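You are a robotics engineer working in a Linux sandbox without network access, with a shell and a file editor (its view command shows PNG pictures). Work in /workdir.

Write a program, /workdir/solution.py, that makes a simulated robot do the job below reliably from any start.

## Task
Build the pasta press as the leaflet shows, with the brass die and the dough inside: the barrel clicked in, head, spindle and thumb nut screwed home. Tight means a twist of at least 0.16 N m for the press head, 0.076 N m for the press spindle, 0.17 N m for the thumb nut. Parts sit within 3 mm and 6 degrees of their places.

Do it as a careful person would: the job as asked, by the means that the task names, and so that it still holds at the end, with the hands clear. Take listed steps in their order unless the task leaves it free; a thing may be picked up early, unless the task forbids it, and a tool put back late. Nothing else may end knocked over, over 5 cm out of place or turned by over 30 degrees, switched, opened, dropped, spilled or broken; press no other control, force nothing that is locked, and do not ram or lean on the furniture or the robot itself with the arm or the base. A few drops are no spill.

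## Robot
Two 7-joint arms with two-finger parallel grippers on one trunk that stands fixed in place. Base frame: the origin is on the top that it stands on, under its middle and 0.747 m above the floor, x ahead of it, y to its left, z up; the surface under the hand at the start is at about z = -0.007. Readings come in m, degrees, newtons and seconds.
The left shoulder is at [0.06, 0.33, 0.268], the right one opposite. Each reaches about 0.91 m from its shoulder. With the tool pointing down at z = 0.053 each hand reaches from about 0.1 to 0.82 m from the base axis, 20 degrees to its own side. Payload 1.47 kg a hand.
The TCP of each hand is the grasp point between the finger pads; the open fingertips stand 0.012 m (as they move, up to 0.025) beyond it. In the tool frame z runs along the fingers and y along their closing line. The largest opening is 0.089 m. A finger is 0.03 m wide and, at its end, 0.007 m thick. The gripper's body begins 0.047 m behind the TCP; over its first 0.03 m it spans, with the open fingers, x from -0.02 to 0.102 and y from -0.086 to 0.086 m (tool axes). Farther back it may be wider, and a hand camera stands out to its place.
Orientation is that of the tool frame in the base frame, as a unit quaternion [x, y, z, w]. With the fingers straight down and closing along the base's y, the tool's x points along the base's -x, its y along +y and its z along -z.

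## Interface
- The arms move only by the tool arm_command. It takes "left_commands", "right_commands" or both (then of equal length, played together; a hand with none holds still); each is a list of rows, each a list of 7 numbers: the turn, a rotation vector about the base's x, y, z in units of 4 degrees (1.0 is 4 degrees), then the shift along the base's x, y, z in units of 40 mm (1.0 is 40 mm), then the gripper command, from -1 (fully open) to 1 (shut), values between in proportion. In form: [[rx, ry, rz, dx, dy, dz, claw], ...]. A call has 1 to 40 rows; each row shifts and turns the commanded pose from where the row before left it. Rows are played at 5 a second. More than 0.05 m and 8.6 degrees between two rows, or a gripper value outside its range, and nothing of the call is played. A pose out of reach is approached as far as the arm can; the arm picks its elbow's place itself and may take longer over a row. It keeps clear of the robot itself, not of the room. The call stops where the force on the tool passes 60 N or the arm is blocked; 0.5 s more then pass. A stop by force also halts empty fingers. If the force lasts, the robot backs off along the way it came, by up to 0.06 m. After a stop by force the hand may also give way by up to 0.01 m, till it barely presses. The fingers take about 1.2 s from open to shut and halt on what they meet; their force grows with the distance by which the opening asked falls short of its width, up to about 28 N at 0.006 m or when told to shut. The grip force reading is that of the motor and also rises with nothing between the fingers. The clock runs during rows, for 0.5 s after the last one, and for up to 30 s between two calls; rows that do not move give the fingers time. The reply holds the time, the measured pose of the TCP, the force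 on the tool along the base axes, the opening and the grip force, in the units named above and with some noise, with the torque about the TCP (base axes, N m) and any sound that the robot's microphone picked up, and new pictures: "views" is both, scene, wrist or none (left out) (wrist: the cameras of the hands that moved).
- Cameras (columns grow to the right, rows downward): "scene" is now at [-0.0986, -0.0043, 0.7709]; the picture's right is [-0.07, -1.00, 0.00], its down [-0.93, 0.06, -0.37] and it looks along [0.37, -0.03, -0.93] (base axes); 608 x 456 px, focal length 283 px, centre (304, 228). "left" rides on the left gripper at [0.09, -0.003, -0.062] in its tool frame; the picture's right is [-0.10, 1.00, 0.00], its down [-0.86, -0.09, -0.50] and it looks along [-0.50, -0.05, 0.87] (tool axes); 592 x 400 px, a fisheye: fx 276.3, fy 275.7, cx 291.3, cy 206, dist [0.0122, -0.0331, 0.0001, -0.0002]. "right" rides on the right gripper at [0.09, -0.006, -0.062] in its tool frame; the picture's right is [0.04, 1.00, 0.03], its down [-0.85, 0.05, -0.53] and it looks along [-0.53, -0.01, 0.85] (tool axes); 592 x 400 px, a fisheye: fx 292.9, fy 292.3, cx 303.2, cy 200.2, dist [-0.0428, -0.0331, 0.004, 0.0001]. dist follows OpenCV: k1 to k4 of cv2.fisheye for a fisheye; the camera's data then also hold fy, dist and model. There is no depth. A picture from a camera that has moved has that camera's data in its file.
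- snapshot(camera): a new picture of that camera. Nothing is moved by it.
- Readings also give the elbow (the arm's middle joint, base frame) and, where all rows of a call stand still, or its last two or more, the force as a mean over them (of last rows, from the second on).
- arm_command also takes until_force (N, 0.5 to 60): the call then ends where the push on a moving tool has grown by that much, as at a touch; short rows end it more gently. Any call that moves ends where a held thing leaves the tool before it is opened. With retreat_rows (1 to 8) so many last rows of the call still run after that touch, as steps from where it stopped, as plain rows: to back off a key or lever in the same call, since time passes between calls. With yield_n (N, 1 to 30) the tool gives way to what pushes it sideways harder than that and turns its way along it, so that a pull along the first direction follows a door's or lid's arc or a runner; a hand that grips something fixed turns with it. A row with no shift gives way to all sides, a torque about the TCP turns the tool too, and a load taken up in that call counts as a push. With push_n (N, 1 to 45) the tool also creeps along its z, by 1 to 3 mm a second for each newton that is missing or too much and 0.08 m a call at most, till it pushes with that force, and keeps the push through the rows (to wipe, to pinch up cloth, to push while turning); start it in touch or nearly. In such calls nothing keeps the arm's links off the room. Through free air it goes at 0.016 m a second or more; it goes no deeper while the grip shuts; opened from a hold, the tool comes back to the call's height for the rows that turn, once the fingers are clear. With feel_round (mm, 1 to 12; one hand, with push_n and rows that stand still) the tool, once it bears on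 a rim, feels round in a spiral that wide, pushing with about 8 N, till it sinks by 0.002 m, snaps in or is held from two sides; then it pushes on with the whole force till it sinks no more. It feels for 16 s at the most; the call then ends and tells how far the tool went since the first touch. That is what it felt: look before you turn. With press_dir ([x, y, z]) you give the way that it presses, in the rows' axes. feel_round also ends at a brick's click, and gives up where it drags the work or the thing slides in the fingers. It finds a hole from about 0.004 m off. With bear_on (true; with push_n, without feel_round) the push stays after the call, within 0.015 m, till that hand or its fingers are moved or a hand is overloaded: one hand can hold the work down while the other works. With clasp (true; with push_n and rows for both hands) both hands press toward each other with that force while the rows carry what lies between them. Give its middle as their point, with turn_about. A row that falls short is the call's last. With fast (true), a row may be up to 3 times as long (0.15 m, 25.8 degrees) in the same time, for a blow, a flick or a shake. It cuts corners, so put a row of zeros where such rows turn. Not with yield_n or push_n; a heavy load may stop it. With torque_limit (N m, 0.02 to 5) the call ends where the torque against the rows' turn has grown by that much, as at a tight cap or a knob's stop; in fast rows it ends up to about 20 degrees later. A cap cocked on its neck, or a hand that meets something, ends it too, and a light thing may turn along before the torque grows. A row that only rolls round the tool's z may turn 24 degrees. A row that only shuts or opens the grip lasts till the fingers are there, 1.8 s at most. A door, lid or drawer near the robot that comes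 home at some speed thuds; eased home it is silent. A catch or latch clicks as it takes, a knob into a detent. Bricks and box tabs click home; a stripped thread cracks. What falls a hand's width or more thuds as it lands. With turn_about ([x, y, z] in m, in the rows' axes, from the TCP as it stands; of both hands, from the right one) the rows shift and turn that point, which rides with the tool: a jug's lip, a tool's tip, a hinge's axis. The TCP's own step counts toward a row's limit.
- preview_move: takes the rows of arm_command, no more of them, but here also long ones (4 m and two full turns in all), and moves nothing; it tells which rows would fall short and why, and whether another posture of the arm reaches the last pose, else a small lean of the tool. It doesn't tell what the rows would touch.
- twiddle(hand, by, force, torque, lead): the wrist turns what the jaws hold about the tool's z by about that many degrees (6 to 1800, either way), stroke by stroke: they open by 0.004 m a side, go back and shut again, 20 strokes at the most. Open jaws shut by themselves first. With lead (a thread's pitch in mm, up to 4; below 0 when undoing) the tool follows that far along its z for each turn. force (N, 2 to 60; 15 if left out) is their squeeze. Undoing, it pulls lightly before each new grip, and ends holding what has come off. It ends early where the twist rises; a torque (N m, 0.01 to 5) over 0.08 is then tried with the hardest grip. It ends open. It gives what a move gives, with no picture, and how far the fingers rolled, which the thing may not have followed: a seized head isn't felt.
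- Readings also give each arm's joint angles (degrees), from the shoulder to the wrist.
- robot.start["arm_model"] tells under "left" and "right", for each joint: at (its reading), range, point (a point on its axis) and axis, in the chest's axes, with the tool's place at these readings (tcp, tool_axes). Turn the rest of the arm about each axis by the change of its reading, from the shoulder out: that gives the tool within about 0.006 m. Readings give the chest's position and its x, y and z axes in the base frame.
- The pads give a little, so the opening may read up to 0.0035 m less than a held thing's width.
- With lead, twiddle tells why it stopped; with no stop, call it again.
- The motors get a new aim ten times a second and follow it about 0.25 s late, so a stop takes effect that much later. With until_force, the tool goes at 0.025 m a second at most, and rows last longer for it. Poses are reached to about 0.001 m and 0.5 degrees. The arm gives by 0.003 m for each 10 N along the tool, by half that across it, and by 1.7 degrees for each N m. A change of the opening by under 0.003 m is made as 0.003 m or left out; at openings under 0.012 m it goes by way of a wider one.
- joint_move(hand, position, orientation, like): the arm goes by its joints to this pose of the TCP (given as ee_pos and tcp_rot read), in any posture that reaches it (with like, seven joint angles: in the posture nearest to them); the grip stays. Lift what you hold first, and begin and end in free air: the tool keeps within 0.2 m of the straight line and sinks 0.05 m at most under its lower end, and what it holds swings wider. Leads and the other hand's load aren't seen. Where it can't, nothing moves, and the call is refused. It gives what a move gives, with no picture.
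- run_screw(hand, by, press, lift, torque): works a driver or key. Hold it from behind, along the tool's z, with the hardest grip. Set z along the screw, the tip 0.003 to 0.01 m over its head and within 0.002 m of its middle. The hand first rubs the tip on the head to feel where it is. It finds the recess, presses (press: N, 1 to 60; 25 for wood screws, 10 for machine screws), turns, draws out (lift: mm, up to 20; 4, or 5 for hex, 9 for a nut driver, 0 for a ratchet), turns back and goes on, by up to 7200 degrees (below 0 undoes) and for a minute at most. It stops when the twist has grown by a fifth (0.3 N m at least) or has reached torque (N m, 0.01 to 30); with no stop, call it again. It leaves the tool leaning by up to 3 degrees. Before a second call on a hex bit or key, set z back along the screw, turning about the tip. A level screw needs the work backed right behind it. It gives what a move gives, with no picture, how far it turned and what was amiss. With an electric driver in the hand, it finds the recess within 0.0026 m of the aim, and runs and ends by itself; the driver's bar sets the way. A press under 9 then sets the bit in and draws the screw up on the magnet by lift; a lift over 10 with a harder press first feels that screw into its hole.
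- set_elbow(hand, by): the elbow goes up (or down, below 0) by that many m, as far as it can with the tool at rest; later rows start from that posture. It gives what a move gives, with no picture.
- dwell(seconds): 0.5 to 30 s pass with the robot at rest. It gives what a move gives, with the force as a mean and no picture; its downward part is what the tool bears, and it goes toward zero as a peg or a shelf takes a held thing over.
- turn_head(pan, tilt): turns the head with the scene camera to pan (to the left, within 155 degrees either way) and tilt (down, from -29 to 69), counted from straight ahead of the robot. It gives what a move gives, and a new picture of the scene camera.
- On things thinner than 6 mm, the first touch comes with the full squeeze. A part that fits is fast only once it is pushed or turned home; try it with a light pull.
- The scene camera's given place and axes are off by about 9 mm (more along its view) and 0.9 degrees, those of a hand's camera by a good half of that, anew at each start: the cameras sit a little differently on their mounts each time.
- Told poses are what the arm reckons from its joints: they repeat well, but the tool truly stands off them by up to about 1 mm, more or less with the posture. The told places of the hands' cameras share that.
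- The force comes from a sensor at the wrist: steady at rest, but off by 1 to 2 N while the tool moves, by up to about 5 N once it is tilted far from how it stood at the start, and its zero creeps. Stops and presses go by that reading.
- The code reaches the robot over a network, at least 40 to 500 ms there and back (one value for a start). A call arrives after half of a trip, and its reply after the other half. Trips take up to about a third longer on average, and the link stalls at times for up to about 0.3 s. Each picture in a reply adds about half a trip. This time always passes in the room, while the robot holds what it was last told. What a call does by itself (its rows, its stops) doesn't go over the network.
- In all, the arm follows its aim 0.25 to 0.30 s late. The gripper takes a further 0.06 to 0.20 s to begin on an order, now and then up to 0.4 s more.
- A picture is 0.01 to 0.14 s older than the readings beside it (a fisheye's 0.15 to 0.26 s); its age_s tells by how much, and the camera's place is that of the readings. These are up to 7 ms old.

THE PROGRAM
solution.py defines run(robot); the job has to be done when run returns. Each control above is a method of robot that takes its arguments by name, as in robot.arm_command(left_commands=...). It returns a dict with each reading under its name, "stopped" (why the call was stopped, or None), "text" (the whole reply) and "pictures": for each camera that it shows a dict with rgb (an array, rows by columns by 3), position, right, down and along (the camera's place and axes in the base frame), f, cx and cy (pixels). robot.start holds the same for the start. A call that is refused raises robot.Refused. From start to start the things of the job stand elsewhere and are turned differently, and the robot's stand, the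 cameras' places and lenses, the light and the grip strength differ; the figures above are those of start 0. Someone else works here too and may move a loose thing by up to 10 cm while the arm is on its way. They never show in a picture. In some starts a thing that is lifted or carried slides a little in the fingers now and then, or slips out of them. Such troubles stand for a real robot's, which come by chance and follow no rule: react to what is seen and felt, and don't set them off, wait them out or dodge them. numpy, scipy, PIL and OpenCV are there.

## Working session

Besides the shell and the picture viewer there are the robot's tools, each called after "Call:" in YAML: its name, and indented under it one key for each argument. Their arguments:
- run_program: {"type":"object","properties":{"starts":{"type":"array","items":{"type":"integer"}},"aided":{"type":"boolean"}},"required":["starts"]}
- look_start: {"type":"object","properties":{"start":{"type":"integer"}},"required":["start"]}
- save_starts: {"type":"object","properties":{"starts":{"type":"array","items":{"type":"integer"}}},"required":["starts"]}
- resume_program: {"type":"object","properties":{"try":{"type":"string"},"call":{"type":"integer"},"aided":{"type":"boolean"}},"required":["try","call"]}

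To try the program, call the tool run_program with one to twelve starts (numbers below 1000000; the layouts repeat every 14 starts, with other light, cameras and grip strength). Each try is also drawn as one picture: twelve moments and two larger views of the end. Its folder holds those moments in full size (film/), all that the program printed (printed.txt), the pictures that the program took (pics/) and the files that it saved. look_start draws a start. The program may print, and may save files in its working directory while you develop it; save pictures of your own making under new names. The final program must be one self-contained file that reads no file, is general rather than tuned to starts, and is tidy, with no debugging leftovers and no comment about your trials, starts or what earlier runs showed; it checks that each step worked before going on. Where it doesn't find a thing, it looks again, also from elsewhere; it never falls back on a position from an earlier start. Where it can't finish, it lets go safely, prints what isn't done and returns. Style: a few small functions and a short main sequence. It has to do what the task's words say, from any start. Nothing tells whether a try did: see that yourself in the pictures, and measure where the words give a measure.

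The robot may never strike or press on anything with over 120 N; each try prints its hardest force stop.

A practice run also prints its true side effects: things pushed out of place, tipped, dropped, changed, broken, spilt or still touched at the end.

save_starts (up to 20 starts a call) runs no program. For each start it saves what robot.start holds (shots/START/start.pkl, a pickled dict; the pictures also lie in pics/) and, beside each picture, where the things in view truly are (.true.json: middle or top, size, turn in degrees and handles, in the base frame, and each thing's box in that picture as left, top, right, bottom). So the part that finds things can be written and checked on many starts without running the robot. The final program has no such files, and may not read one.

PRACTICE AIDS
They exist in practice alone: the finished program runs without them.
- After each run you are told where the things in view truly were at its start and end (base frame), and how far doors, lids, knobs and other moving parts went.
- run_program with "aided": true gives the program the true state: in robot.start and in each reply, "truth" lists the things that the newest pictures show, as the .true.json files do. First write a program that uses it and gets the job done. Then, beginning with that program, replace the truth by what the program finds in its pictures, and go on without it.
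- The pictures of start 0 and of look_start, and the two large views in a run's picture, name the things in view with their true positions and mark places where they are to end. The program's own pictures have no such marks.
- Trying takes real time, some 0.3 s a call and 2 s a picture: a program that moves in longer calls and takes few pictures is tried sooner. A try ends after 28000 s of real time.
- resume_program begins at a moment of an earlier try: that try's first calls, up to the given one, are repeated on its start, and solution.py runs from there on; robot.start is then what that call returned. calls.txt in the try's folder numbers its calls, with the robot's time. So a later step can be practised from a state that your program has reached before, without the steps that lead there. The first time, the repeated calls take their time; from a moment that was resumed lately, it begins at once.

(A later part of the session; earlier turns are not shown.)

```bash
cd /workdir && cat src/60_bench.py
```

```text
# ---------------------------------------------------------------- the bench

MAST = [Tube(58, -10, 40), Box(-80, 55, 28, 40, 108), Box(-110, 18, 20, 108, 800)]
ARM_FOOT = [Tube(63, -10, 10), Tube(48, 10, 330)]
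SHOULDER = Tube(145, 200, 340)              # the room that a shoulder sweeps
IDLE_HAND = Tube(110, 300, 900, x=280)      # where a hand waits, from its shoulder
LEAFLET = [Box(0, 200, 900, 0, 300)]
OVERHANGS = [(112, 0, 86), (-57, 0, 104)]   # the corners of a leaning hand that come nearest to the bench
SURE = 0.37                                 # the likeness from which a thing counts as seen


def hand_points(opening):
    """Points on the skin of a hand."""
    half = opening / 2
    shape = [Box(-15, 15, half + 8, 0, 12), Box(-15, 15, half + 15, 12, 50), Box(-18, 18, half + 48, 55, 110),
             Box(-22, 22, 53, 72, 140), Tube(38, 102, 170), Tube(46, 170, 300),
             Box(-57, 78, 22, 104, 144), Box(78, 112, 20, 86, 124)]
    points = np.mgrid[-60:120:7, -98:99:7, 0:300:7].reshape(3, -1).T
    return points[abs(distance(shape, points) + 1) < 3.6]


def find_stand(robot):
    """The rough pose of the stand; the head looks round if the first pictures don't show it."""
    views = [View(picture) for picture in robot.start['pictures'].values()]
    for pan in (None, 0, 50, -50):
        if pan is not None:
            views.append(View(robot.turn_head(pan=pan, tilt=60)['pictures']['scene']))
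        rough = search(STAND, views, frame((450, 0, -5)), 750)[0][1]
        score, pose, view = best_first((*search(STAND, [view], rough, 90)[0], view) for view in views)[0]
        if score > 0.13:
            fitted, _, _ = fit(STAND.shape, pose, [view], (10, 10, 5, 0, 0, 5, 0.05), 8)
            return stance(pose[:3, 3], bearing(fitted[:, 0]))
    raise Trouble('the stand was not found')


def grips(kind, part, floor):
    """Poses of the hand that take a part as it stands or lies, each with how much it is disliked."""
    facing = bearing(part[:, 0 if abs(part[2, 2]) > 0.5 else 2])
    for (rank, (x, z)), turn, lean in product(enumerate(kind.holds), range(0, 360, 10), range(-56, 33, 8)):
        goal = stance(carry(part, (x, 0, z)), facing + turn, lean)
        held = inv(goal) @ part
        if abs(held[1, 2]) < 0.1 and (abs(held[1, 0]) < 0.1 and abs(held[1, 1]) > 0.5 or not x):
            slant = lean_of(held)
            aside = np.sign(slant) * np.interp(abs(slant), (0, 44, 115, 140), (0, 11, 11, 0))
            goal = goal @ frame((aside, 0, np.interp(abs(slant), (48, 96), (0, -12))))
            yield 2 * rank + abs(lean) / 4, raised(goal, max(0, floor + 1 + 16 * abs(goal[2, 0]) - goal[2, 3]))


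def regrips(kind, held):
    """How often a part that is held so has to be taken anew till it is held from above, the crank near its hub."""
    turns = np.searchsorted((47.9, 108, 138), abs(lean_of(held)))
    return turns + (kind is CRANK and (turns > 0 or inv(held)[0, 3] > -30))


class Bench:
    """The arms that reach the stand, and where the things are, in the stand's own frame."""

    def __init__(self, robot):
        stand = find_stand(robot)
        near, far = sorted((Arm(robot, side, stand) for side in ('left', 'right')), key=lambda arm: arm.span(stand))
        self.arms, self.arm = [near, far] if far.span(stand) < 550 else [near], far
        self.places, self.bases, self.built, self.barred, self.yellow = {}, {}, {}, [], 0
        views = [self.calibrate(arm) for arm in self.arms][-1]
        self.former = self.survey(0)
        self.spot(views[4:] + self.former)
        self.clearings = [(a + b) / 2 for a, b in combinations(self.places.values(), 2)] + [*self.places.values()]

    def use(self, arm):
        """Changes to an arm; the other one makes room."""
        if arm is not self.arm:
            self.arm.travel(self.arm.aloft(stance(self.arm.pivots[0] + (IDLE_HAND.x, 0, 0))))
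            self.arm = arm

    def obstacles(self, arm, goal, built):
        """The poses and shapes of what a hand has to keep clear of near a goal."""
        for kind, place in ({STAND: np.eye(4)} | self.places | built).items():
            yield arm.stand @ place, kind.shape
        for kind, place in self.bases.items():
            yield arm.stand @ place, kind.base
        for each in self.arms:
            yield frame((*each.pivots[0][:2], 0)), ARM_FOOT if each is arm else [*ARM_FOOT, SHOULDER, IDLE_HAND]
        yield stance(heading=arm.reply['head pan, tilt'][0]), MAST
        yield arm.stand @ stance((max(arm.behind(goal[:3, 3]) + 50, 120) / arm.scale, 0, 0), lean=30), LEAFLET

    def gap(self, arm, goal, skin, built):
        """How near the points on a hand and its load come to other things, with the hand at a pose."""
        obstacles = self.obstacles(arm, goal, built)
        return min(distance(shape, carry(inv(pose) @ goal, skin)).min() for pose, shape in obstacles)

    def open_above(self, arm, goal, skin, built):
        return all(self.gap(arm, raised(goal, lift), skin, built) > 2 for lift in range(0, CRUISE, 20))

    def strain(self, arm, goal, skin, built):
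        """How awkward it is for a hand to be at a pose; infinite if it would touch something."""
        gap = self.gap(arm, goal, skin, built)
        if gap < 2 or carry(inv(arm.stand) @ goal, OVERHANGS)[:, 2].min() < 4:
            return np.inf
        return 60 / gap + (wrapped(bearing(goal[:, 0]) - arm.outward(goal)) / 110) ** 2 + arm.span(goal) / 50

    def effort(self, arm, goal):
        """How far the elbow has to swivel on the way down to a pose.

        It is infinite if the wrist has no room there, or if the hand would be folded round the shoulder.
        """
        with suppress(Trouble):
            postures = [arm.solve(pose) for pose in np.linspace(goal, level(goal, CRUISE), 3)]
            wrist = arm.forward(postures[0])[1][0]
            fold = wrapped(arm.outward(frame(wrist)) - arm.outward(goal))
            if abs(fold) < 45 and self.gap(arm, goal, carry(inv(goal), [wrist]), self.built) > 65:
                return max(abs(joints[2]) for joints in postures)
        return np.inf

    def easiest(self, options, skin, built, way_out=np.copy):
        """The arms and poses of those options (dislike, arm, pose) that are clear and in reach, the easiest first."""
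        queue = sorted((dislike + self.strain(arm, goal, skin, built), False, i)
                       for i, (dislike, arm, goal) in enumerate(options))
        while queue and queue[0][0] < np.inf:
            cost, reckoned, i = heappop(queue)
            _, arm, goal = options[i]
            if reckoned:
                yield arm, goal
            elif self.open_above(arm, way_out(goal), skin, built):
                heappush(queue, (cost + self.effort(arm, goal) / 10, True, i))

    def hop(self, stop):
        """Swings the hand with its part to above a near pose: as low as it can, and round the mast."""
        def room(pose):
            return min(self.gap(arm, pose, skin, self.built), *carry(inv(arm.stand) @ pose, skin)[:, 2])

        arm = self.arm
        skin = np.vstack([hand_points(arm.width), points_of(arm.load.shape, arm.held)])
        for share, height in product((0, 0.15, 0.3, 0.4), np.arange(stop[2, 3], CRUISE + 30, 15)):
            goal, safe = level(frame(share * (arm.pivots[0] - stop[:3, 3])) @ stop, height), False
            with suppress(Trouble):
                way, safe = arm.way(goal, 4)
            if safe and all(room(level(pose, height)) > 15 for pose in way):
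                if height > arm.pose[2, 3] + 1:
                    arm.move(level(arm.pose, height), 20)
                return arm.swing(arm.solve(goal))
        raise Trouble('there is no low way')

    def skim(self, goal):
        """Carries a part to above a pose in low hops, where it would not fall far. Tells whether it got there."""
        arm = self.arm
        between = inv(level(arm.pose, 0)) @ level(goal, 0)
        with suppress(Trouble):
            for stop in arm.way(goal, 1 + int(norm([*between[:3, 3], *turn_of(between)]) / 50))[0]:
                least = goal[2, 3] + 35 if norm((stop - arm.stand)[:2, 3]) < 110 else 0   # it rises beside the plate
                self.hop(arm.reined(level(stop, max(least, arm.pose[2, 3])), max(arm.behind(goal[:3, 3]), 60)))
        return alike(level(arm.pose, 0), level(goal, 0), 10, 5)

    def convey(self, goal):
        """Brings the hand above a pose. A part that is to be set upright is turned first, so it would not roll."""
        arm = self.arm
        if arm.load and (goal @ arm.held)[2, 2] > 0.7 > (arm.pose @ arm.held)[2, 2]:
            self.skim(raised(arm.pose, 50) @ stance(lean=-lean_of(arm.held) + lean_of(inv(arm.pose))))
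        if not (arm.load and self.skim(goal)):
            arm.travel(goal)

    def approach(self, options, failed=()):
        """Takes the first of these arms and poses that works, and brings that hand above it."""
        failed = list(failed)
        for arm, goal in options:
            if not any(arm is other and alike(goal, pose, 20, 15) for other, pose in failed):
                with suppress(Trouble):
                    self.use(arm)
                    self.convey(goal)
                    if arm.can_move(goal):
                        return arm, goal
                failed.append((arm, goal))
            if len(failed) > 40:
                break
        raise Trouble('no hand gets there')

    def hover(self, x, z, turns=(0, -40, 40, -80, 80)):
        """Brings the hand upright above a point of the stand, with its camera turned so far from outward."""
        spot = self.arm.stand @ frame((x, 0, z))
        return self.approach((self.arm, stance(spot[:3, 3], self.arm.outward(spot) + turn)) for turn in turns)

    def probe(self, x, z, reach, force=3):
        """Feels down to below a point with the shut fingers. Gives how far above the point they stop."""
        arm, goal = self.hover(x, z)
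        arm.grip(0)
        arm.move(raised(goal, 40))
        arm.feel(raised(goal, 8), 5, 3)
        return arm.feel(raised(goal, -reach), 1, force) - reach

    def peer(self):
        """Looks into the barrel, always with one camera. Gives how much yellower it is than at the last look."""
        self.use(self.arms[-1])
        arm, _ = self.hover(0, RIM)
        view, before = arm.look(), self.yellow
        mouth = carry(inv(view.pose) @ arm.stand, lattice(11, 2) + (0, 0, RIM))
        _, green, blue = np.median(sample(view.rgb, view.project(mouth))[0], axis=0) + 10
        self.yellow = (green - blue) / (green + blue)
        return self.yellow - before

    def tour(self, arm, stops):
        """Pictures from those of these stops that the arm reaches: x, y, z, heading and lean."""
        views = []
        for x, y, z, heading, lean in stops:
            spot = arm.stand @ frame((x, y, 0))
            goal = stance((*spot[:2, 3], z), arm.outward(spot) + heading, lean)
            with suppress(Trouble):
                self.approach([(arm, goal)] if self.effort(arm, goal) < np.inf else [])
                arm.move(goal)
                views.append(arm.look())
        return views

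    def calibrate(self, arm):
        """Measures the stand, its size, and how the arm's camera sits. Gives the pictures."""
        def adjust(guesses, shape, cover=(), reach=12, rise=10):
            slack = (10, 10, rise, 0, 0, 5, 0.05, 5, 5, 5, 0.5, 0.5, 0.5)
            fits = [fit(shape, guess, views, slack, reach, cover) for guess in guesses]
            arm.stand, mount, quality = max(fits, key=lambda entry: entry[2])
            arm.mount = arm.mount @ mount
            for view in views:
                view.pose = view.pose @ mount
            return quality

        views = self.tour(arm, [(0, 0, CRUISE, heading, 0) for heading in (-135, -45, 45, 135)])
        if not views:
            raise Trouble('the stand is out of reach')
        adjust([search(STAND, views, arm.stand @ sized(scale), 90)[0][1] for scale in (0.94, 1, 1.07)], STAND.shape)
        attitudes = ((150, 0), (90, -25), (0, 15), (-45, -15), (-90, -25), (-150, 0))
        views += self.tour(arm, [(0, 0, 185, *attitude) for attitude in attitudes])
        adjust([arm.stand], STAND.shape)
        if adjust([arm.stand], [RING, *BOLTS], CASTING, 5) < 0.6:
            raise Trouble('the stand could not be measured')
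        arm.stand = raised(arm.stand, self.probe(COLUMN.x, RING.top, 8))
        arm.rise()
        adjust([arm.stand], [RING, *BOLTS], CASTING, 5, rise=0)
        return views

    def spot(self, views):
        """Notes where the loose parts stand. Gives the scores of those that the views show."""
        stand, seen = self.arm.stand, dict.fromkeys(self.places.keys() & {SPARE}, 1)
        sightings = [(score, kind, inv(stand) @ pose) for kind in PARTS + [SPARE] if kind not in self.built
                     for score, pose in search(kind, views, stand, 390) if score > SURE]
        for score, kind, place in sorted(sightings, key=lambda entry: (entry[1] is SPARE, -entry[0])):
            if kind not in seen and all(norm((place - self.places[other])[:2, 3]) > 28 for other in seen):
                seen[kind], self.places[kind] = score, place
                if kind.base:
                    self.bases[kind] = place
        return seen

    def in_base(self, kind, pose):
        return kind in self.bases and norm((inv(self.arm.stand) @ pose - self.bases[kind])[:3, 3]) < 15

    def survey(self, y):
        """Pictures of the bench all round, from above the stand or from beside it."""
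        self.arms[-1].grip(WIDEST)
        return self.tour(self.arms[-1], [(0, y, CRUISE, heading, 0) for heading in range(-150, 151, 60)])

    def suspects(self, kind):
        """Places where a part seems to be, from more and more views: standing, on the plate, or at a change."""
        views, stand = [], self.arms[-1].stand
        plate = [stand @ frame(shift + (20, 0, PLATE)) for shift in lattice(60, 60)]
        for y in (0, 190, -190):
            latest = self.survey(y)
            views += latest
            found = [(self.spot(views).get(kind, 0), stand @ self.places.pop(kind, np.eye(4)))]
            for centre in chain(plate, () if y else changes(latest, self.former, stand)):
                score, pose = best_first(search(kind, latest, centre, 30, tilt)[0] for tilt in kind.tilts)[0]
                found.append((score - max(0, *likeness(kind, kind.shape, pose, HERE, self.former)), pose))
            taken = [place[:2, 3] for place in self.places.values()]
            for score, pose in best_first(found)[:4]:
                middle = carry(inv(stand) @ pose, (0, 0, top_of(kind) / 2))[:2]
                if score > 0.2 and middle[0] < 270 and all(norm(middle - other) > 22 for other in taken):
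                    taken.append(middle)
                    yield inv(stand) @ pose

    def inspect(self, kind, place):
        """Looks closely at a place from three sides. If the part is there, notes how it stands or lies."""
        arm, views = min(self.arms, key=lambda arm: arm.span(arm.stand @ place)), []
        x, y, _ = carry(place, (0, 0, top_of(kind) / 2))
        near = np.array([min(x, 150), y])   # short of the leaflet
        spots = {back: carry(arm.stand, (*near * (1 - back / 500), 55 + top_of(kind) + back))
                 for back in (0, 40, 90, 150)}
        arm.grip(WIDEST)
        for heading in (0, 120, 240):
            options = [(back / 10 + abs(turn) / 10 + lean / 4, arm, stance(spots[back], heading + turn, lean))
                       for back, turn, lean in product(spots, (-40, 0, 40), (0, 20))]
            with suppress(Trouble):
                arm.lower(self.approach(self.easiest(options, hand_points(WIDEST), self.built))[1])
                views.append(arm.look())
        score, pose = identify(kind, views, arm.stand @ frame((x, y, 0))) if views else (0, None)
        if score > (0.35 if kind.period else 0.45):
            self.places[kind] = inv(arm.stand) @ pose
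        return kind in self.places

    def find(self, kind):
        """Tells whether a part is on the bench; looks for it if its place is not known."""
        return kind in self.places or any(self.inspect(kind, place) for place in self.suspects(kind))

    def seats(self, arm, kind):
        """The poses that a part may have when it has entered the press."""
        seat = arm.stand @ frame((0, 0, kind.heights[1]))
        if kind is CRANK:
            knobs = [seat @ stance(heading=bearing(self.built[SPINDLE][:, 0]) + turn) @ frame((THROW, 0, 0))
                     for turn in range(0, 360, 90)]
            return [knob for knob in knobs if arm.span(knob) > SHOULDER.radius + 10]
        return [seat @ stance(heading=turn) for turn in ((-90, 90) if kind is BARREL else range(0, 360, 30))]

    def entries(self, arm, kind, held):
        """The poses of the hand that put a held part in its seat, the easiest first."""
        options = [(0, arm, seat @ inv(held)) for seat in self.seats(arm, kind)]
        return self.easiest(options, hand_points(kind.width * arm.scale + PLAY), {})

    def grasps(self, kind, place, spare=0):
        """The arms and the poses from which they go in to take a part, with so many regrips to spare."""
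        options, skin = [], hand_points(kind.width * self.arm.scale + PLAY)
        for arm in self.arms:
            part = arm.stand @ place
            for dislike, goal in grips(kind, part, arm.stand[2, 3]):
                held = inv(goal) @ part
                room = distance(kind.shape, carry(inv(held), skin[skin[:, 2] > 68])).min()
                if room > 0 and regrips(kind, held) <= spare:
                    options.append((dislike + 100 * regrips(kind, held), arm, goal))
        for arm, goal in self.easiest(options, skin, self.built, lifted):
            poised, held = backed(goal, POISE), inv(goal) @ arm.stand @ place
            if self.open_above(arm, poised, skin, self.built) and (spare or any(self.entries(arm, kind, held))):
                yield arm, poised

    def berths(self, arm, kind):
        """The poses of the hand that set a held part down where it can be taken better: upright, or else near by."""
        load, here, good, poor = points_of(kind.shape, arm.held), level(arm.pose, arm.stand[2, 3]), [], []
        spots = [here, *(arm.stand @ clearing for clearing in self.clearings)]
        for spot, heading, tilt, short in product(spots, range(0, 360, 45), (0, 90, -90, 180), (0, 9)):
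            goal = stance(heading=heading, lean=tilt - short - lean_of(arm.held))   # it rights itself by a little
            points = carry(goal, load)
            goal[:3, 3] = spot[:3, 3] - (*points[:, :2].mean(0), points[:, 2].min())
            way, cramp = norm((goal - here)[:2, 3]), max(0, 280 - arm.span(goal)) * bool(tilt)
            if goal[2, 2] > 0.5 and self.gap(arm, goal, load, self.built) > 15:
                dislike = abs(tilt) + 4 * short + cramp / 2 + way / 10
                (poor if tilt and way > 160 else good).append((dislike, arm, goal))
        skin = np.vstack([hand_points(arm.width + PLAY), load])
        for options, spare in product((good, poor), range(max(regrips(kind, arm.held), 1))):
            for _, goal in self.easiest(options, skin, self.built):
                if any(self.grasps(kind, inv(arm.stand) @ goal @ arm.held, spare)):
                    yield arm, goal

    def ways_out(self, kind, place):
        """The shifts that slide a part past the other things to where it can be taken, the roomiest first."""
        arm, ways = self.arm, []
        part, body = arm.stand @ place, points_of(kind.shape)
        for length, heading in product((40, 70, 100), range(0, 360, 30)):
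            steps = [frame(stance(heading=heading)[:3, 0] * step) for step in range(10, length + 1, 10)]
            gaps = [self.gap(arm, step @ part, body, self.built) for step in steps]
            if min(gaps) > 0:
                ways.append((gaps[-1] - length, steps[-1]))
        return (shift for _, shift in best_first(ways) if any(self.grasps(kind, inv(arm.stand) @ shift @ part, 4)))

    def perches(self, kind, place, shift, skin):
        """The arms and poses that have the fingertips on top of a part, and room to go on by a shift."""
        top = points_of(kind.shape, self.arm.stand @ place)[:, 2].max()
        options = [(dislike, arm, goal) for arm in self.arms for dislike, goal in grips(kind, arm.stand @ place, top)]
        return ((arm, goal) for arm, goal in self.easiest(options, skin, self.built)
                if any(self.easiest([(0, arm, shift @ goal)], skin, self.built)))
```

```bash
cd /workdir && cat src/10_geometry.py src/20_models.py src/50_arm.py
```

```text
"""Builds the pasta press: barrel, brass die, dough, piston, head, spindle, crank, thumb nut.

Lengths are in millimetres and angles in degrees; a pose is a 4 x 4 matrix in the base frame.
"""
from contextlib import suppress
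from dataclasses import dataclass
from functools import partial
from heapq import heappop, heappush
from itertools import chain, combinations, product

import cv2
import numpy as np
from numpy.linalg import inv, norm
from scipy.spatial.transform import Rotation


class Trouble(Exception):
    """A step did not go as intended."""


class Slipped(Exception):
    """The hand has lost its part."""


# ---------------------------------------------------------------- geometry

def frame(shift=(0, 0, 0), turn=(0, 0, 0)):
    """The pose with this origin and this rotation vector."""
    pose = np.eye(4)
    pose[:3, :3] = cv2.Rodrigues(np.radians(np.array(turn, float)))[0]
    pose[:3, 3] = shift
    return pose


def stance(place=(0, 0, 0), heading=0, lean=0):
    """The pose whose x points to a heading and whose z leans that way."""
    return frame(place, (0, 0, heading)) @ frame(turn=(0, lean, 0))


def raised(pose, by):
    return frame((0, 0, by)) @ pose


def level(pose, height):
    return raised(pose, height - pose[2, 3])


def backed(pose, by):
    """A pose drawn back along its own z."""
    return pose @ frame((0, 0, by))


def lifted(pose):
    """A pose drawn back along its own z till it is well off the bench."""
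    return backed(pose, 35 / pose[2, 2])


def about(pose, turn):
    """The motion that turns things about a pose's z."""
    return pose @ stance(heading=turn) @ inv(pose)


def carry(pose, points):
    return np.asarray(points) @ pose[:3, :3].T + pose[:3, 3]


def turn_of(pose):
    return np.degrees(cv2.Rodrigues(pose[:3, :3])[0].ravel())


def bearing(vector):
    return np.degrees(np.arctan2(vector[1], vector[0]))


def lean_of(pose):
    """By how much a pose's z leans toward x."""
    return bearing(pose[2::-2, 2])


def alike(pose, other, shift, turn):
    between = inv(pose) @ other
    return norm(between[:3, 3]) < shift and norm(turn_of(between)) < turn


def wrapped(angle, period=360):
    return (angle + period / 2) % period - period / 2


def lattice(reach, step):
    marks = np.arange(step / 2 - reach, reach, step)
    return np.array(list(product(marks, marks, [0])))


def slopes_of(function, numbers):
    here = function(numbers)
    return 1000 * np.transpose([function(numbers + nudge) - here for nudge in np.eye(len(numbers)) / 1000])


def line(start, end):
    """Points along an edge, and the edge's direction at each."""
    along = np.subtract(end, start, dtype=float)
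    count = int(np.clip(norm(along) / 3, 3, 12))
    points = start + np.outer((np.arange(count) + 1) / (count + 1), along)
    return np.c_[points, np.tile(along / norm(along), (count, 1))]


@dataclass
class Tube:
    """An upright cylinder, hollow if it has a bore."""
    radius: float
    foot: float
    top: float
    bore: float = 0
    x: float = 0
    y: float = 0
    fillet: float = 0

    def distance(self, p):
        r = np.hypot(p[..., 0] - self.x, p[..., 1] - self.y)
        ends = np.maximum(p[..., 2] - self.top, self.foot - p[..., 2])
        solid = corner(r - self.radius + self.fillet, ends + self.fillet) - self.fillet
        return np.maximum(solid, self.bore - r) if self.bore else solid

    def edges(self, eye):
        toward = complex(eye[0] - self.x, eye[1] - self.y)
        for r, (z, up) in product(filter(None, (self.radius, self.bore)), ((self.foot, -1), (self.top, 1))):
            out = np.exp(1j * np.linspace(0, 2 * np.pi, 12 + int(r), endpoint=False))
            grazed = abs(eye[2] - z) + 1j * abs((toward / out).real - r)
            cut = (1 + 1j - grazed / abs(grazed)) * self.fillet * (r == self.radius)
            rim = complex(self.x, self.y) + out * (r - cut.real)
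            yield np.stack([rim.real, rim.imag, z - up * cut.imag, -out.imag, out.real, 0 * out.real], 1)
        for side in (-1, 1) * bool(abs(toward) > self.radius):
            a = np.angle(toward) + side * np.arccos(self.radius / abs(toward))
            x, y = self.x + self.radius * np.cos(a), self.y + self.radius * np.sin(a)
            yield line((x, y, self.foot), (x, y, self.top))


@dataclass
class Box:
    """A block that lies along x, evenly about y = 0."""
    back: float
    front: float
    half: float
    foot: float
    top: float

    def distance(self, p):
        side = corner(np.maximum(p[..., 0] - self.front, self.back - p[..., 0]),
                      abs(p[..., 1]) - self.half)
        return corner(side, np.maximum(p[..., 2] - self.top, self.foot - p[..., 2]))

    def edges(self, eye):
        ends = list(product((self.back, self.front), (-self.half, self.half), (self.foot, self.top)))
        for i, bit in product(range(8), (1, 2, 4)):
            if not i & bit:
                yield line(ends[i], ends[i | bit])


def corner(a, b):
    """Joins the signed distances to two faces that meet at a right angle."""
    return np.hypot(np.maximum(a, 0), np.maximum(b, 0)) + np.minimum(np.maximum(a, b), 0)


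def distance(shape, points):
    return np.min([solid.distance(points) for solid in shape], axis=0)


def edges_of(shape, eye):
    return np.vstack([edge for solid in shape for edge in solid.edges(eye)])


def points_of(shape, pose=np.eye(4)):
    return carry(pose, np.vstack([edges_of(shape, eye)[:, :3] for eye in 1000 * np.eye(3)]))


def outline(shape, eye, cover=()):
    """The edge points of a shape that can be seen from the eye, with their directions."""
    edges = edges_of(shape, eye)
    rays = eye - edges[:, :3]
    rays /= norm(rays, axis=1, keepdims=True)
    steps = edges[:, None, :3] + rays[:, None] * np.geomspace(1, 130, 36)[:, None]
    seen = edges[distance([*shape, *cover], steps).min(1) > -0.05]
    return seen[:, :3], seen[:, 3:]


# ---------------------------------------------------------------- the press

@dataclass(eq=False)
class Kind:
    """A thing at its nominal size, as it stands upright on the bench."""
    name: str
    shape: list
    base: tuple = ()          # what it stands in
    marks: tuple = ()         # edges that show only from close by
    red: tuple = (-1, 1)      # the range of red against green on its top
    yellow: tuple = (-1, 1)   # the range of green against blue there
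    mottle: tuple = (0, 9)    # the range of the unevenness of the brightness there
    period: int = 0           # the turn after which it looks the same; 0 if it is round
    tilts: tuple = (0, 90)    # how it may lie after a fall
    width: float = 0          # between the fingers
    holds: tuple = ()         # x and z of the places for the fingertips, the best first
    heights: tuple = ()       # its height in the press at first touch, when entered, and at home


RING = Tube(33.7, 100.1, 124.8, 22.85)
COLUMN = Tube(13, 10, 120, 0, 58)
BOLTS = [Tube(4.9, 14.9, 15.1, 0, 20 + x, y) for x, y in product((-51.85, 51.85), repeat=2)]
CASTING = [Box(-44, 84, 64, 0, 10), COLUMN, Box(30, 50, 9, 102, 120)]
LUGS = [Box(21, 30.4, 4.4, 35.5, 45.7), Box(-30.4, -21, 4.4, 35.5, 45.7)]
SQUARE = Box(-4.5, 4.5, 4.5, 79, 89.8)
HUB = [Box(-85.9, -64.1, 10.8, 0, 10.5), Box(-80.2, -69.8, 5.2, 10.5, 10.6)]
PLATE = 12    # the height of the stand's plate
RIM = 167     # the height of the barrel's mouth
THROW = 75    # from the crank's hub to its knob

STAND = Kind('stand', [RING, *BOLTS, *CASTING], red=(0.3, 1), period=360)
BARREL = Kind('barrel', [Tube(21.1, 70, 85, 18.5), Tube(21.5, 0, 72.4), Tube(14.5, -0.1, 4), *LUGS],
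              period=180, tilts=(0, 90, 180), width=43, holds=[(0, 59)], heights=(125, 83, 82))
DIE = Kind('brass die', [Tube(17.6, 0, 16, fillet=1)], yellow=(0.22, 1),
           width=36, holds=[(0, 8.5)], heights=(RIM, 162, 86))
SPARE = Kind('steel die', DIE.shape, yellow=(-1, 0.06), mottle=(0.05, 9))
DOUGH = Kind('dough', [Tube(17, 0, 33.7, fillet=4)], yellow=(0.13, 0.35), mottle=(0, 0.04),
             width=34, holds=[(0, 16)], heights=(RIM, 157, 102))
PISTON = Kind('piston', [Tube(17.8, 0, 19.7)], marks=[Tube(17.8, 0.5, 8)], yellow=(-1, 0.06), mottle=(0, 0.02),
              width=36, holds=[(0, 11)], heights=(RIM, 161, 138))
HEAD = Kind('head', [Tube(26.5, 0, 21, 7.4), Tube(13, 21, 28, 7.4)],
            tilts=(0, 90, 180), width=52, holds=[(0, 3), (0, 13)], heights=(RIM, 160, 153))
SPINDLE = Kind('spindle', [Tube(12.8, 64.6, 79, fillet=1), Tube(6.8, 6, 65, fillet=2), SQUARE, Tube(2.5, 89, 104)],
               base=[Box(-30, 30, 30, 0, 32)], period=90, tilts=(0, 84),
               width=26, holds=[(0, 56)], heights=(183, 174, 151))
CRANK = Kind('crank', [Tube(12, 9.4, 43.8, fillet=5), Tube(8.5, 4, 12), Box(-64, 5, 8.2, 0, 4.5), *HUB],
             period=360, width=21, holds=[(-THROW, 3), (-63, 3), (-45, 1), (0, 22)], heights=(255, 231, 231.5))
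NUT = Kind('thumb nut', [Tube(12.6, 4, 15, 3.1), Tube(5.8, 0, 4, 3.1)],
           tilts=(0, 90, 180), width=25, holds=[(0, 4)], heights=(255, 249, 243))
PARTS = [BARREL, DIE, DOUGH, PISTON, HEAD, SPINDLE, CRANK, NUT]


def top_of(kind):
    return max(solid.top for solid in kind.shape)


# ---------------------------------------------------------------- the arms

TIPS = frame((0, 0, 24.5), (180, 0, 0))   # the hand's frame: at the fingertips, z up, x to the camera
CRUISE = 320                              # the height at which the fingertips clear everything
DOWN = [0, 0, -1]
WIDEST = 88.9
PLAY = 14                                 # by how much the fingers open wider than a part
POISE = 60                                # how far back from a part the hand pauses for a look
BACKDROP = 335                            # how far behind the ring an elbow is still off the wall


class Arm:
    """One arm with its gripper and its camera."""

    def __init__(self, robot, side, stand):
        self.robot, self.side, self.reply = robot, side, robot.start
        self.model = robot.start['arm_model'][side]
        self.chest = 1000 * np.array(robot.start['chest position'])
        self.pivots = self.chest + 1000 * np.array(self.model['point'])
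        self.stand = stand
        self.mount = np.eye(4)
        self.opening = WIDEST
        self.load = self.held = None    # the part in the hand, and its pose there

    def reading(self, name):
        return np.array(self.reply[f'{self.side}_{name}'])

    @property
    def pose(self):
        turn = Rotation.from_quat(self.reading('tcp_rot')).as_rotvec(degrees=True)
        return frame(1000 * self.reading('ee_pos'), turn) @ TIPS

    @property
    def width(self):
        return 1000 * self.reading('gripper_width')

    @property
    def scale(self):
        return norm(self.stand[:, 0])

    def above(self, pose):
        return self.pose[2, 3] - pose[2, 3]

    def span(self, pose):
        return norm(pose[:2, 3] - self.pivots[0][:2])

    def outward(self, pose):
        return bearing(pose[:3, 3] - self.pivots[0])

    def behind(self, points):
        """How far points lie from the ring toward the wall."""
        return (points - self.stand[:3, 3]) @ self.stand[:3, 0] / self.scale

    def overreach(self, points):
        """By how much points of the arm come too near the wall, which lies at least beyond the shoulder."""
        return np.maximum(self.behind(points) - max(BACKDROP, self.behind(self.pivots[0]) + 25), 0)

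    def reined(self, pose, limit):
        """A pose drawn in till it lies no farther behind the ring than a limit."""
        return frame(min(0, limit - self.behind(pose[:3, 3])) * self.stand[:3, 0]) @ pose

    def aloft(self, pose):
        """The nearest pose where the hand can turn freely."""
        return self.reined(level(pose, CRUISE), 200)

    def forward(self, joints):
        """The hand's pose at these joint angles, and the places of the wrist and of the elbow's two ends."""
        hand = np.eye(4)
        hand[:3] = np.c_[np.transpose(self.model['tool_axes']), self.chest + 1000 * np.array(self.model['tcp'])]
        axes = np.array(self.model['axis'])
        elbow = self.pivots[3] + np.outer((-15, 85) if self.side == 'left' else (15, -85), axes[3])
        limb = np.vstack([self.pivots[4], elbow])
        for i in reversed(range(7)):
            swing = frame(turn=axes[i] * (joints[i] - self.model['at'][i]))
            swing[:3, 3] = self.pivots[i] - carry(swing, self.pivots[i])
            hand, limb = swing @ hand, carry(swing, limb) if i < 4 else limb
        return hand @ TIPS, limb

    def solve(self, goal):
        """Joint angles that give a pose with the elbow up and off the wall."""
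        def misses(joints):
            hand, limb = self.forward(joints)
            return np.r_[hand[:3, 3] - goal[:3, 3], 3 * turn_of(inv(goal) @ hand),
                         0.1 * self.overreach(limb), 0.02 * joints[2]]

        sign, out = (-1 if self.side == 'left' else 1), self.outward(goal)
        joints = np.array([sign * out, -10, 0, 120, 0, 70, sign * wrapped(out - bearing(goal[:, 0]))])
        for damping in np.geomspace(0.001, 0.5, 18):
            slopes = slopes_of(misses, joints)
            step = -np.linalg.solve(slopes.T @ slopes + damping * np.eye(7), slopes.T @ misses(joints))
            joints += step * 20 / max(20, abs(step).max())
        limits = (np.array(self.model['range']) + (2, -2)).T
        if norm(misses(joints)[:-1]) > 1 or any(outside(joints, limits)) or self.behind(goal[:3, 3]) > 270:
            raise Trouble('it is out of reach')
        return joints

    def way(self, goal, count):
        """So many poses that the hand passes on a swing to a goal, and whether the elbow keeps off the wall."""
        postures = np.linspace(self.reading('joint angles'), self.solve(goal), count + 1)
        hands, limbs = zip(*map(self.forward, postures[1:]))
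        return hands, self.overreach(np.vstack(limbs)).max() < 20

    def call(self, control, **how):
        try:
            self.reply = getattr(self.robot, control)(**how)
        except self.robot.Refused as refusal:
            raise Trouble(refusal) from None
        if self.load and 'left the tool' in self.reply['text']:
            self.load = None
            raise Slipped('it slipped out of the fingers')

    def rows(self, goal, pace):
        start, end = self.pose @ inv(TIPS), goal @ inv(TIPS)
        turn, shift = turn_of(end @ inv(start)), end[:3, 3] - start[:3, 3]
        count = min(int(max(norm(shift) / pace, norm(turn) / 8)) + 1, 38)
        return [np.r_[turn / 4, shift / 40] / count] * count + [np.zeros(6)] * 2

    def commands(self, rows):
        claw = np.clip(1 - 2 * self.opening / WIDEST, -1, 1)
        return {f'{self.side}_commands': [np.r_[row, claw].tolist() for row in rows]}

    def move(self, goal, pace=30):
        """Goes straight to a pose through free air, by so many millimetres a row."""
        for allowed in (1, 6):
            self.call('arm_command', **self.commands(self.rows(goal, pace)))
            if norm(self.pose[:3, 3] - goal[:3, 3]) < allowed:
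                return
            if self.reply['stopped']:
                break
        raise Trouble(f'the {self.side} arm fell short')

    def feel(self, goal, pace, force):
        """Goes toward a pose till it meets a force. Gives how far above the pose it ends."""
        self.call('arm_command', **self.commands(self.rows(goal, pace)), until_force=force)
        return self.above(goal)

    def creep(self, goal):
        """Goes down to a pose so that a touch would stop it; after a mere jolt it goes on."""
        gap = np.inf
        while gap > 3:
            gap, before = self.feel(goal, 5, 4), gap
            if gap > max(3, before - 3):
                raise Trouble('the hand met something on its way down')

    def lower(self, goal):
        """Steps to right above a pose, and creeps down to it."""
        self.move(raised(goal, min(self.above(goal), max(50, 130 - goal[2, 3]))))
        self.creep(goal)

    def rub(self, goal, force):
        """Goes sideways to a pose while bearing down with a force."""
        rows = [np.zeros(6)] * 3 + self.rows(goal, 3)
        self.call('arm_command', **self.commands(rows), push_n=force, press_dir=DOWN)

    def can_move(self, goal):
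        return self.robot.preview_move(**self.commands(self.rows(goal, 12)))['text'].startswith('every row')

    def rest(self, **how):
        self.call('arm_command', **self.commands([np.zeros(6)] * 3), **how)

    def press(self, force):
        """Bears down with a force. Tells whether something snapped in."""
        self.rest(push_n=min(force, 45), press_dir=DOWN)
        if force > 45 and 'snap' not in self.reply['text']:
            self.feel(raised(self.pose, -8), 0.5, force - 45)
        return 'snap' in self.reply['text']

    def grip(self, opening):
        self.opening = opening
        self.rest()

    def empty(self):
        """Whether nothing is between the fingers; a soft grip may take a few readings to show."""
        for _ in range(6):
            if self.reading('finger_force') > 0.5:
                return self.width < 8
            self.rest()
        return True

    def take(self, kind):
        """Shuts the fingers on a part; on the dough they shut softly, and get time to settle."""
        width = kind.width * self.scale
        for opening in [width - 3.7] * 4 if kind is DOUGH else [0]:
            self.grip(opening)
        if self.empty() or abs(self.width - width) > 7:
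            raise Trouble('the fingers did not take it')

    def let_go(self):
        self.load = None
        self.grip(self.width + PLAY)
        self.move(backed(self.pose, 45), 15)

    def look(self):
        self.rest(views='wrist')
        return View(self.reply['pictures'][self.side], self.mount)

    def rise(self):
        """Goes aloft. A swivelled elbow is led on the first stretch; the hand straightens up if it has to."""
        if self.pose[2, 3] < 100 and abs(self.reading('joint angles')[2]) > 20:
            with suppress(Trouble):
                self.swing(self.solve(level(self.pose, 130)))
        goal = self.aloft(self.pose)
        if not alike(self.pose, goal, 10, 1):
            self.move(goal if self.can_move(goal) else stance(goal[:3, 3], bearing(goal[:, 0])))

    def swing(self, joints):
        goal, _ = self.forward(joints)
        tool = goal @ inv(TIPS)
        self.call('joint_move', hand=self.side, position=(tool[:3, 3] / 1000).tolist(), like=joints.tolist(),
                  orientation=Rotation.from_matrix(tool[:3, :3]).as_quat().tolist())
        if not alike(self.pose, goal, 10, 4):
            raise Trouble(f'the {self.side} arm fell short')

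    def travel(self, goal):
        """Rises and swings to above a pose: stretched out past the wall, and with no roll beside the mast."""
        self.rise()
        goal = level(goal, CRUISE)
        start, end = self.reading('joint angles'), self.solve(goal)
        here, there = norm(self.pose[:2, 3]), norm(goal[:2, 3])
        if not self.way(goal, 8)[1]:
            self.swing(np.array([(start[0] + end[0]) / 2, 25, (start[2] + end[2]) / 2, 58, 0, 97, end[6]]))
        elif min(here, there) < 175:
            self.swing(np.r_[start[:6], end[6]] if here > there else np.r_[end[:6], start[6]])
        self.swing(end)
```

```bash
cd /workdir && cat src/30_vision.py src/40_search.py; cat tmp/mcp.py; cat tmp/t5013.py
```

```text
# ---------------------------------------------------------------- seeing

HERE = np.zeros((1, 3))   # no shift


class View:
    """A picture, its lens, and the edges in it."""

    def __init__(self, picture, mount=np.eye(4)):
        self.lens = picture
        told = np.eye(4)
        told[:3, :3] = np.transpose([picture[axis] for axis in ('right', 'down', 'along')])
        self.pose = frame(1000 * np.array(picture['position']), turn_of(told)) @ mount
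        self.rgb = cv2.GaussianBlur(np.float32(picture['rgb']), None, 0.9)
        dy, dx = np.gradient(self.rgb, axis=(0, 1))
        energy = (dx * dx + dy * dy).sum(2)
        self.grain = np.sqrt(np.percentile(energy[self.rgb.max(2) > 25], 40)) + 0.3
        doubled = np.dstack([(dx * dx - dy * dy).sum(2), 2 * (dx * dy).sum(2)])
        self.grains = doubled / np.float32(energy + (2.5 * self.grain) ** 2)[..., None]

    def project(self, points):
        """Pixels (column + row * 1j) of points in the camera's own frame."""
        lens, side = self.lens, points[..., 0] + 1j * points[..., 1]
        angle = np.arctan2(abs(side), points[..., 2]).clip(0, 1.4)
        if 'dist' in lens:
            radius = angle * np.polyval([*lens['dist'][::-1], 1], angle ** 2)
        else:
            radius = np.tan(angle)
        side = side * radius / (abs(side) + 1e-9)
        return (lens['f'] * side.real + lens['cx'] - 0.5
                + 1j * (lens.get('fy', lens['f']) * side.imag + lens['cy'] - 0.5))

    def trace(self, local, shape, cover=()):
        """Visible edge points of a shape at a pose in the camera's frame, their pixels and normals."""
        points, along = outline(shape, inv(local)[:3, 3], cover)
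        pixels = self.project(carry(local, points))
        normals = 1j * (self.project(carry(local, points + along)) - pixels)
        return points, pixels, normals / (abs(normals) + 1e-9)


def sample(image, pixels):
    pixels = np.atleast_2d(pixels)
    return cv2.remap(image, np.float32(pixels.real), np.float32(pixels.imag), cv2.INTER_LINEAR)


def sized(scale):
    return np.diag([scale, scale, scale, 1])


def agreement(view, pixels, normals):
    """For each row of pixels: how well the picture's edges there lie across the normals."""
    grains = sample(view.grains, pixels).view(np.complex64)[..., 0]
    return (grains @ normals ** -2).real / len(normals)


def nearest_edges(view, pixels, normals, reach):
    """Where the picture has an edge near each pixel of an outline, and how far to trust it."""
    if reach > 4:
        shifts = lattice(reach, 1.5) @ (1, 1j, 0)
        pixels = pixels + shifts[agreement(view, pixels + shifts[:, None], normals).argmax()]
        reach = 3 + reach // 5
    steps = np.arange(-reach - 1, reach + 1.1, 0.5)
    colours = sample(view.rgb, pixels[:, None] + normals[:, None] * steps)
    slope = norm(colours[:, 2:] - colours[:, :-2], axis=2)
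    before, here, after, steps = slope[:, :-2], slope[:, 1:-1], slope[:, 2:], steps[2:-2]
    merit = ((here >= before) & (here > after)) * here ** 2 / (here ** 2 + (5 * view.grain) ** 2)
    best = np.arange(len(pixels)), (merit * np.exp(-(steps / reach) ** 2)).argmax(1)
    bend = np.minimum(before[best] - 2 * here[best] + after[best], -1e-6)
    offset = steps[best[1]] + (0.25 * (before[best] - after[best]) / bend).clip(-0.5, 0.5)
    return pixels + normals * offset, merit[best]


def fit(shape, pose, views, slack, reach=4, cover=()):
    """Draws a shape's outline onto the edges in the views.

    slack tells how far each number may change: the shape's shift and its turn about its origin,
    then perhaps its size and the shift and the turn of the camera on its mount.
    Gives the pose, the camera's correction and the share of the outline that lies on edges.
    """
    slack = np.r_[slack, np.zeros(13 - len(slack))]
    free = np.flatnonzero(slack)

    def unpack(numbers):
        x = np.zeros(13)
        x[free] = numbers * slack[free]
        moved = frame(pose[:3, 3] + x[:3], x[3:6]) @ frame(-pose[:3, 3]) @ pose
        return moved @ sized(1 + x[6]), frame(x[7:10], x[10:])

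    def misses(numbers):
        placed, mount = unpack(numbers)
        return np.concatenate([
            ((view.project(carry(inv(view.pose @ mount) @ placed, points)) - found) / normals).real
            for view, points, normals, found, _ in matches])

    numbers = np.zeros(len(free))
    for span in np.geomspace(reach, 1, 8):
        placed, mount = unpack(numbers)
        matches = []
        for view in views:
            local = inv(view.pose @ mount) @ placed
            points, pixels, normals = view.trace(local, shape, cover)
            width = max(2, round(span * view.lens['f'] / norm(local[:3, 3])))
            matches.append((view, points, normals, *nearest_edges(view, pixels, normals, width)))
        trust = np.concatenate([match[-1] for match in matches])
        miss, slopes = misses(numbers), slopes_of(misses, numbers)
        step = 0 * numbers
        for _ in range(5):
            weights = trust / (1 + (4 * (miss + slopes @ step) / width) ** 2)
            step = -np.linalg.solve(slopes.T * weights @ slopes + np.eye(len(free)),
                                    slopes.T @ (weights * miss) + numbers)
        numbers = numbers + step
    return *unpack(numbers), np.mean(np.sqrt(trust) / (1 + (2 * misses(numbers) / width) ** 4))


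def outside(value, limits):
    return abs(value - value.clip(*limits))


def contour(shape, pose, shifts, view):
    """How well a view shows the outline of a shape at each shift from the pose."""
    local = inv(view.pose) @ pose
    points, _, normals = view.trace(local, shape)
    moves = (shifts @ view.pose[:3, :3])[:, None]
    return agreement(view, view.project(np.float32(carry(local, points) + moves)), normals)


def likeness(kind, shape, pose, shifts, views):
    """How well the views show this shape, in the kind's colour, at each shift from the pose."""
    face = shape[0]
    spiral = np.exp(2.4j * np.arange(24)) * np.linspace(face.bore, face.radius, 40)[8:32]
    spots = np.c_[spiral.real, spiral.imag, np.full(24, face.top)]
    total, weight = np.zeros(len(shifts)), 1000 ** -2
    for view in views:
        local = inv(view.pose) @ pose
        moves = (shifts @ view.pose[:3, :3])[:, None]
        r, g, b = sample(view.rgb, view.project(carry(local, spots) + moves)).T + 10
        near = (r + g + b > 70).mean(0) / norm(local[:3, 3]) ** 2
        if near.any():
            off = (outside((r - g) / (r + g), kind.red) + outside((g - b) / (g + b), kind.yellow)
                   + 3 * abs(pose[2, 2]) * outside(g.std(0) / g.mean(0), kind.mottle))
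            total += near * contour(shape, pose, shifts, view) * np.exp(-(off / 0.1) ** 2).mean(0)
            weight += near
    return total / weight


def ranked(kind, shape, poses, shifts, views):
    """Each pose at its best shift, with its score; the best come first."""
    scores = [likeness(kind, shape, pose, shifts, views) for pose in poses]
    return best_first((score.max(), frame(shifts[score.argmax()]) @ pose) for score, pose in zip(scores, poses))


def best_first(entries):
    return sorted(entries, key=lambda entry: -entry[0])


def rests(kind, tilt):
    """The poses of a part that lies at a tilt, with its middle over the origin."""
    middle = top_of(kind) / 2
    pose = stance(lean=tilt) @ frame((0, 0, -middle))
    if tilt % 180:
        height = -points_of(kind.shape, pose @ stance(heading=90))[:, 2].min()
        return [stance((0, 0, height), heading) @ pose for heading in range(0, 360, 10)]
    return [raised(pose, middle)]


def search(kind, views, centre, reach, tilt=0):
    """The likeliest poses of a thing round a centre: first by its round core, then by all of it."""
    core = [solid for solid in kind.shape if isinstance(solid, Tube) and not solid.x]
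    tiles = [frame(shift) @ centre @ rest for shift, rest in product(lattice(reach, 60), rests(kind, tilt))]
    found = []
    for _, pose in ranked(kind, core, tiles, lattice(30, 3), views)[:4]:
        turns = [pose @ stance(heading=turn) for turn in range(0, kind.period or 1, 6)]
        found += ranked(kind, kind.shape if tilt else [*kind.shape, *kind.base], turns, lattice(7, 2), views)[:1]
    return best_first(found)


def identify(kind, views, centre):
    """How a part stands or lies near a centre, on the bench or on the stand's plate, and how well that fits."""
    found = []
    for tilt in kind.tilts:
        lying = bool(tilt % 180)
        levels = (0, -6) if kind.base and not tilt else (0, PLATE)
        turns = range(0, kind.period or 1, 18 if lying else 6)
        poses = [frame(shift + (0, 0, level)) @ centre @ rest @ stance(heading=turn)
                 for shift, level, rest, turn in product(lattice(16, 16), levels, rests(kind, tilt), turns)]
        for _, pose in ranked(kind, kind.shape, poses, lattice(8, 2), views)[:8]:
            pose, _, quality = fit(kind.shape, pose, views, (3, 3, 0.1, 5 * lying, 5 * lying, 5), 3)
            found.append(((2 * quality + likeness(kind, kind.shape, pose, HERE, views)[0]) / 3, pose))
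    return best_first(found)[0]


def changes(views, former, stand):
    """The places on the bench where the views differ most from those that were taken from there before."""
    grid, plane, change = lattice(450, 5), raised(stand, 12), np.zeros((180, 180))
    for pair in product(views, former):
        if alike(pair[0].pose, pair[1].pose, 10, 5):
            now, then = (sample(view.rgb, view.project(carry(inv(view.pose) @ plane, grid))) for view in pair)
            change = np.maximum(change, norm(np.log((now + 30) / (then + 30)), axis=2).reshape(change.shape))
    change = cv2.GaussianBlur(change.clip(0.15, 0.5), None, 2.5).ravel()
    for _ in range(80):
        place = grid[change.argmax()]
        change[norm(grid - place, axis=1) < 45] = 0
        yield stand @ frame(place)


exec(open('/workdir/tmp/mc.py').read().split("if __name__")[0])
def land(b,k,home,rng):
    arm=b.arms[0]; st=arm.stand; far=st@frame((150,0,0)); tilt=rng.choice(TILT[k])
    while True:
        p=stance((rng.uniform(-35,75),np.sign(home[1,3])*rng.uniform(15,58),PLATE),rng.uniform(0,360))@rests(k,tilt)[0]
        if b.gap(arm,far,carry(inv(far)@st@p,_pts(k)),b.built)>0: return tilt,p
if __name__=='__main__': pmap(one,eval(sys.argv[1]))
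exec(open('/workdir/tmp/replay.py').read())
b,A=rebuild('052_start5013',NUT); arm=b.arm; st=arm.stand; S=sized(arm.scale)
skin=hand_points(NUT.width*arm.scale+PLAY)
for x,y,z,h,t in [(437,471.5,3.1,1.7,88),(450.6,464.2,3.1,43.8,88.7),(468.2,470.3,3.1,39.1,88)]:
    part=stance((x,y,z),h,t)@S; print(x,y,[desc(*o) for o in b.grasps(NUT,inv(st)@part)])
    for d,g in grips(NUT,part,st[2,3]):
        held=inv(g)@part
        if regrips(NUT,held)==0: print('   lean',round(-np.degrees(np.arcsin(g[2,0]))),'gap %.1f'%b.gap(arm,g,skin,b.built),'strain %.1f'%b.strain(arm,g,skin,b.built),b.open_above(arm,lifted(g),skin,b.built),b.open_above(arm,backed(g,POISE),skin,b.built),'eff %.0f'%b.effort(arm,g),any(b.entries(arm,NUT,held)))
```

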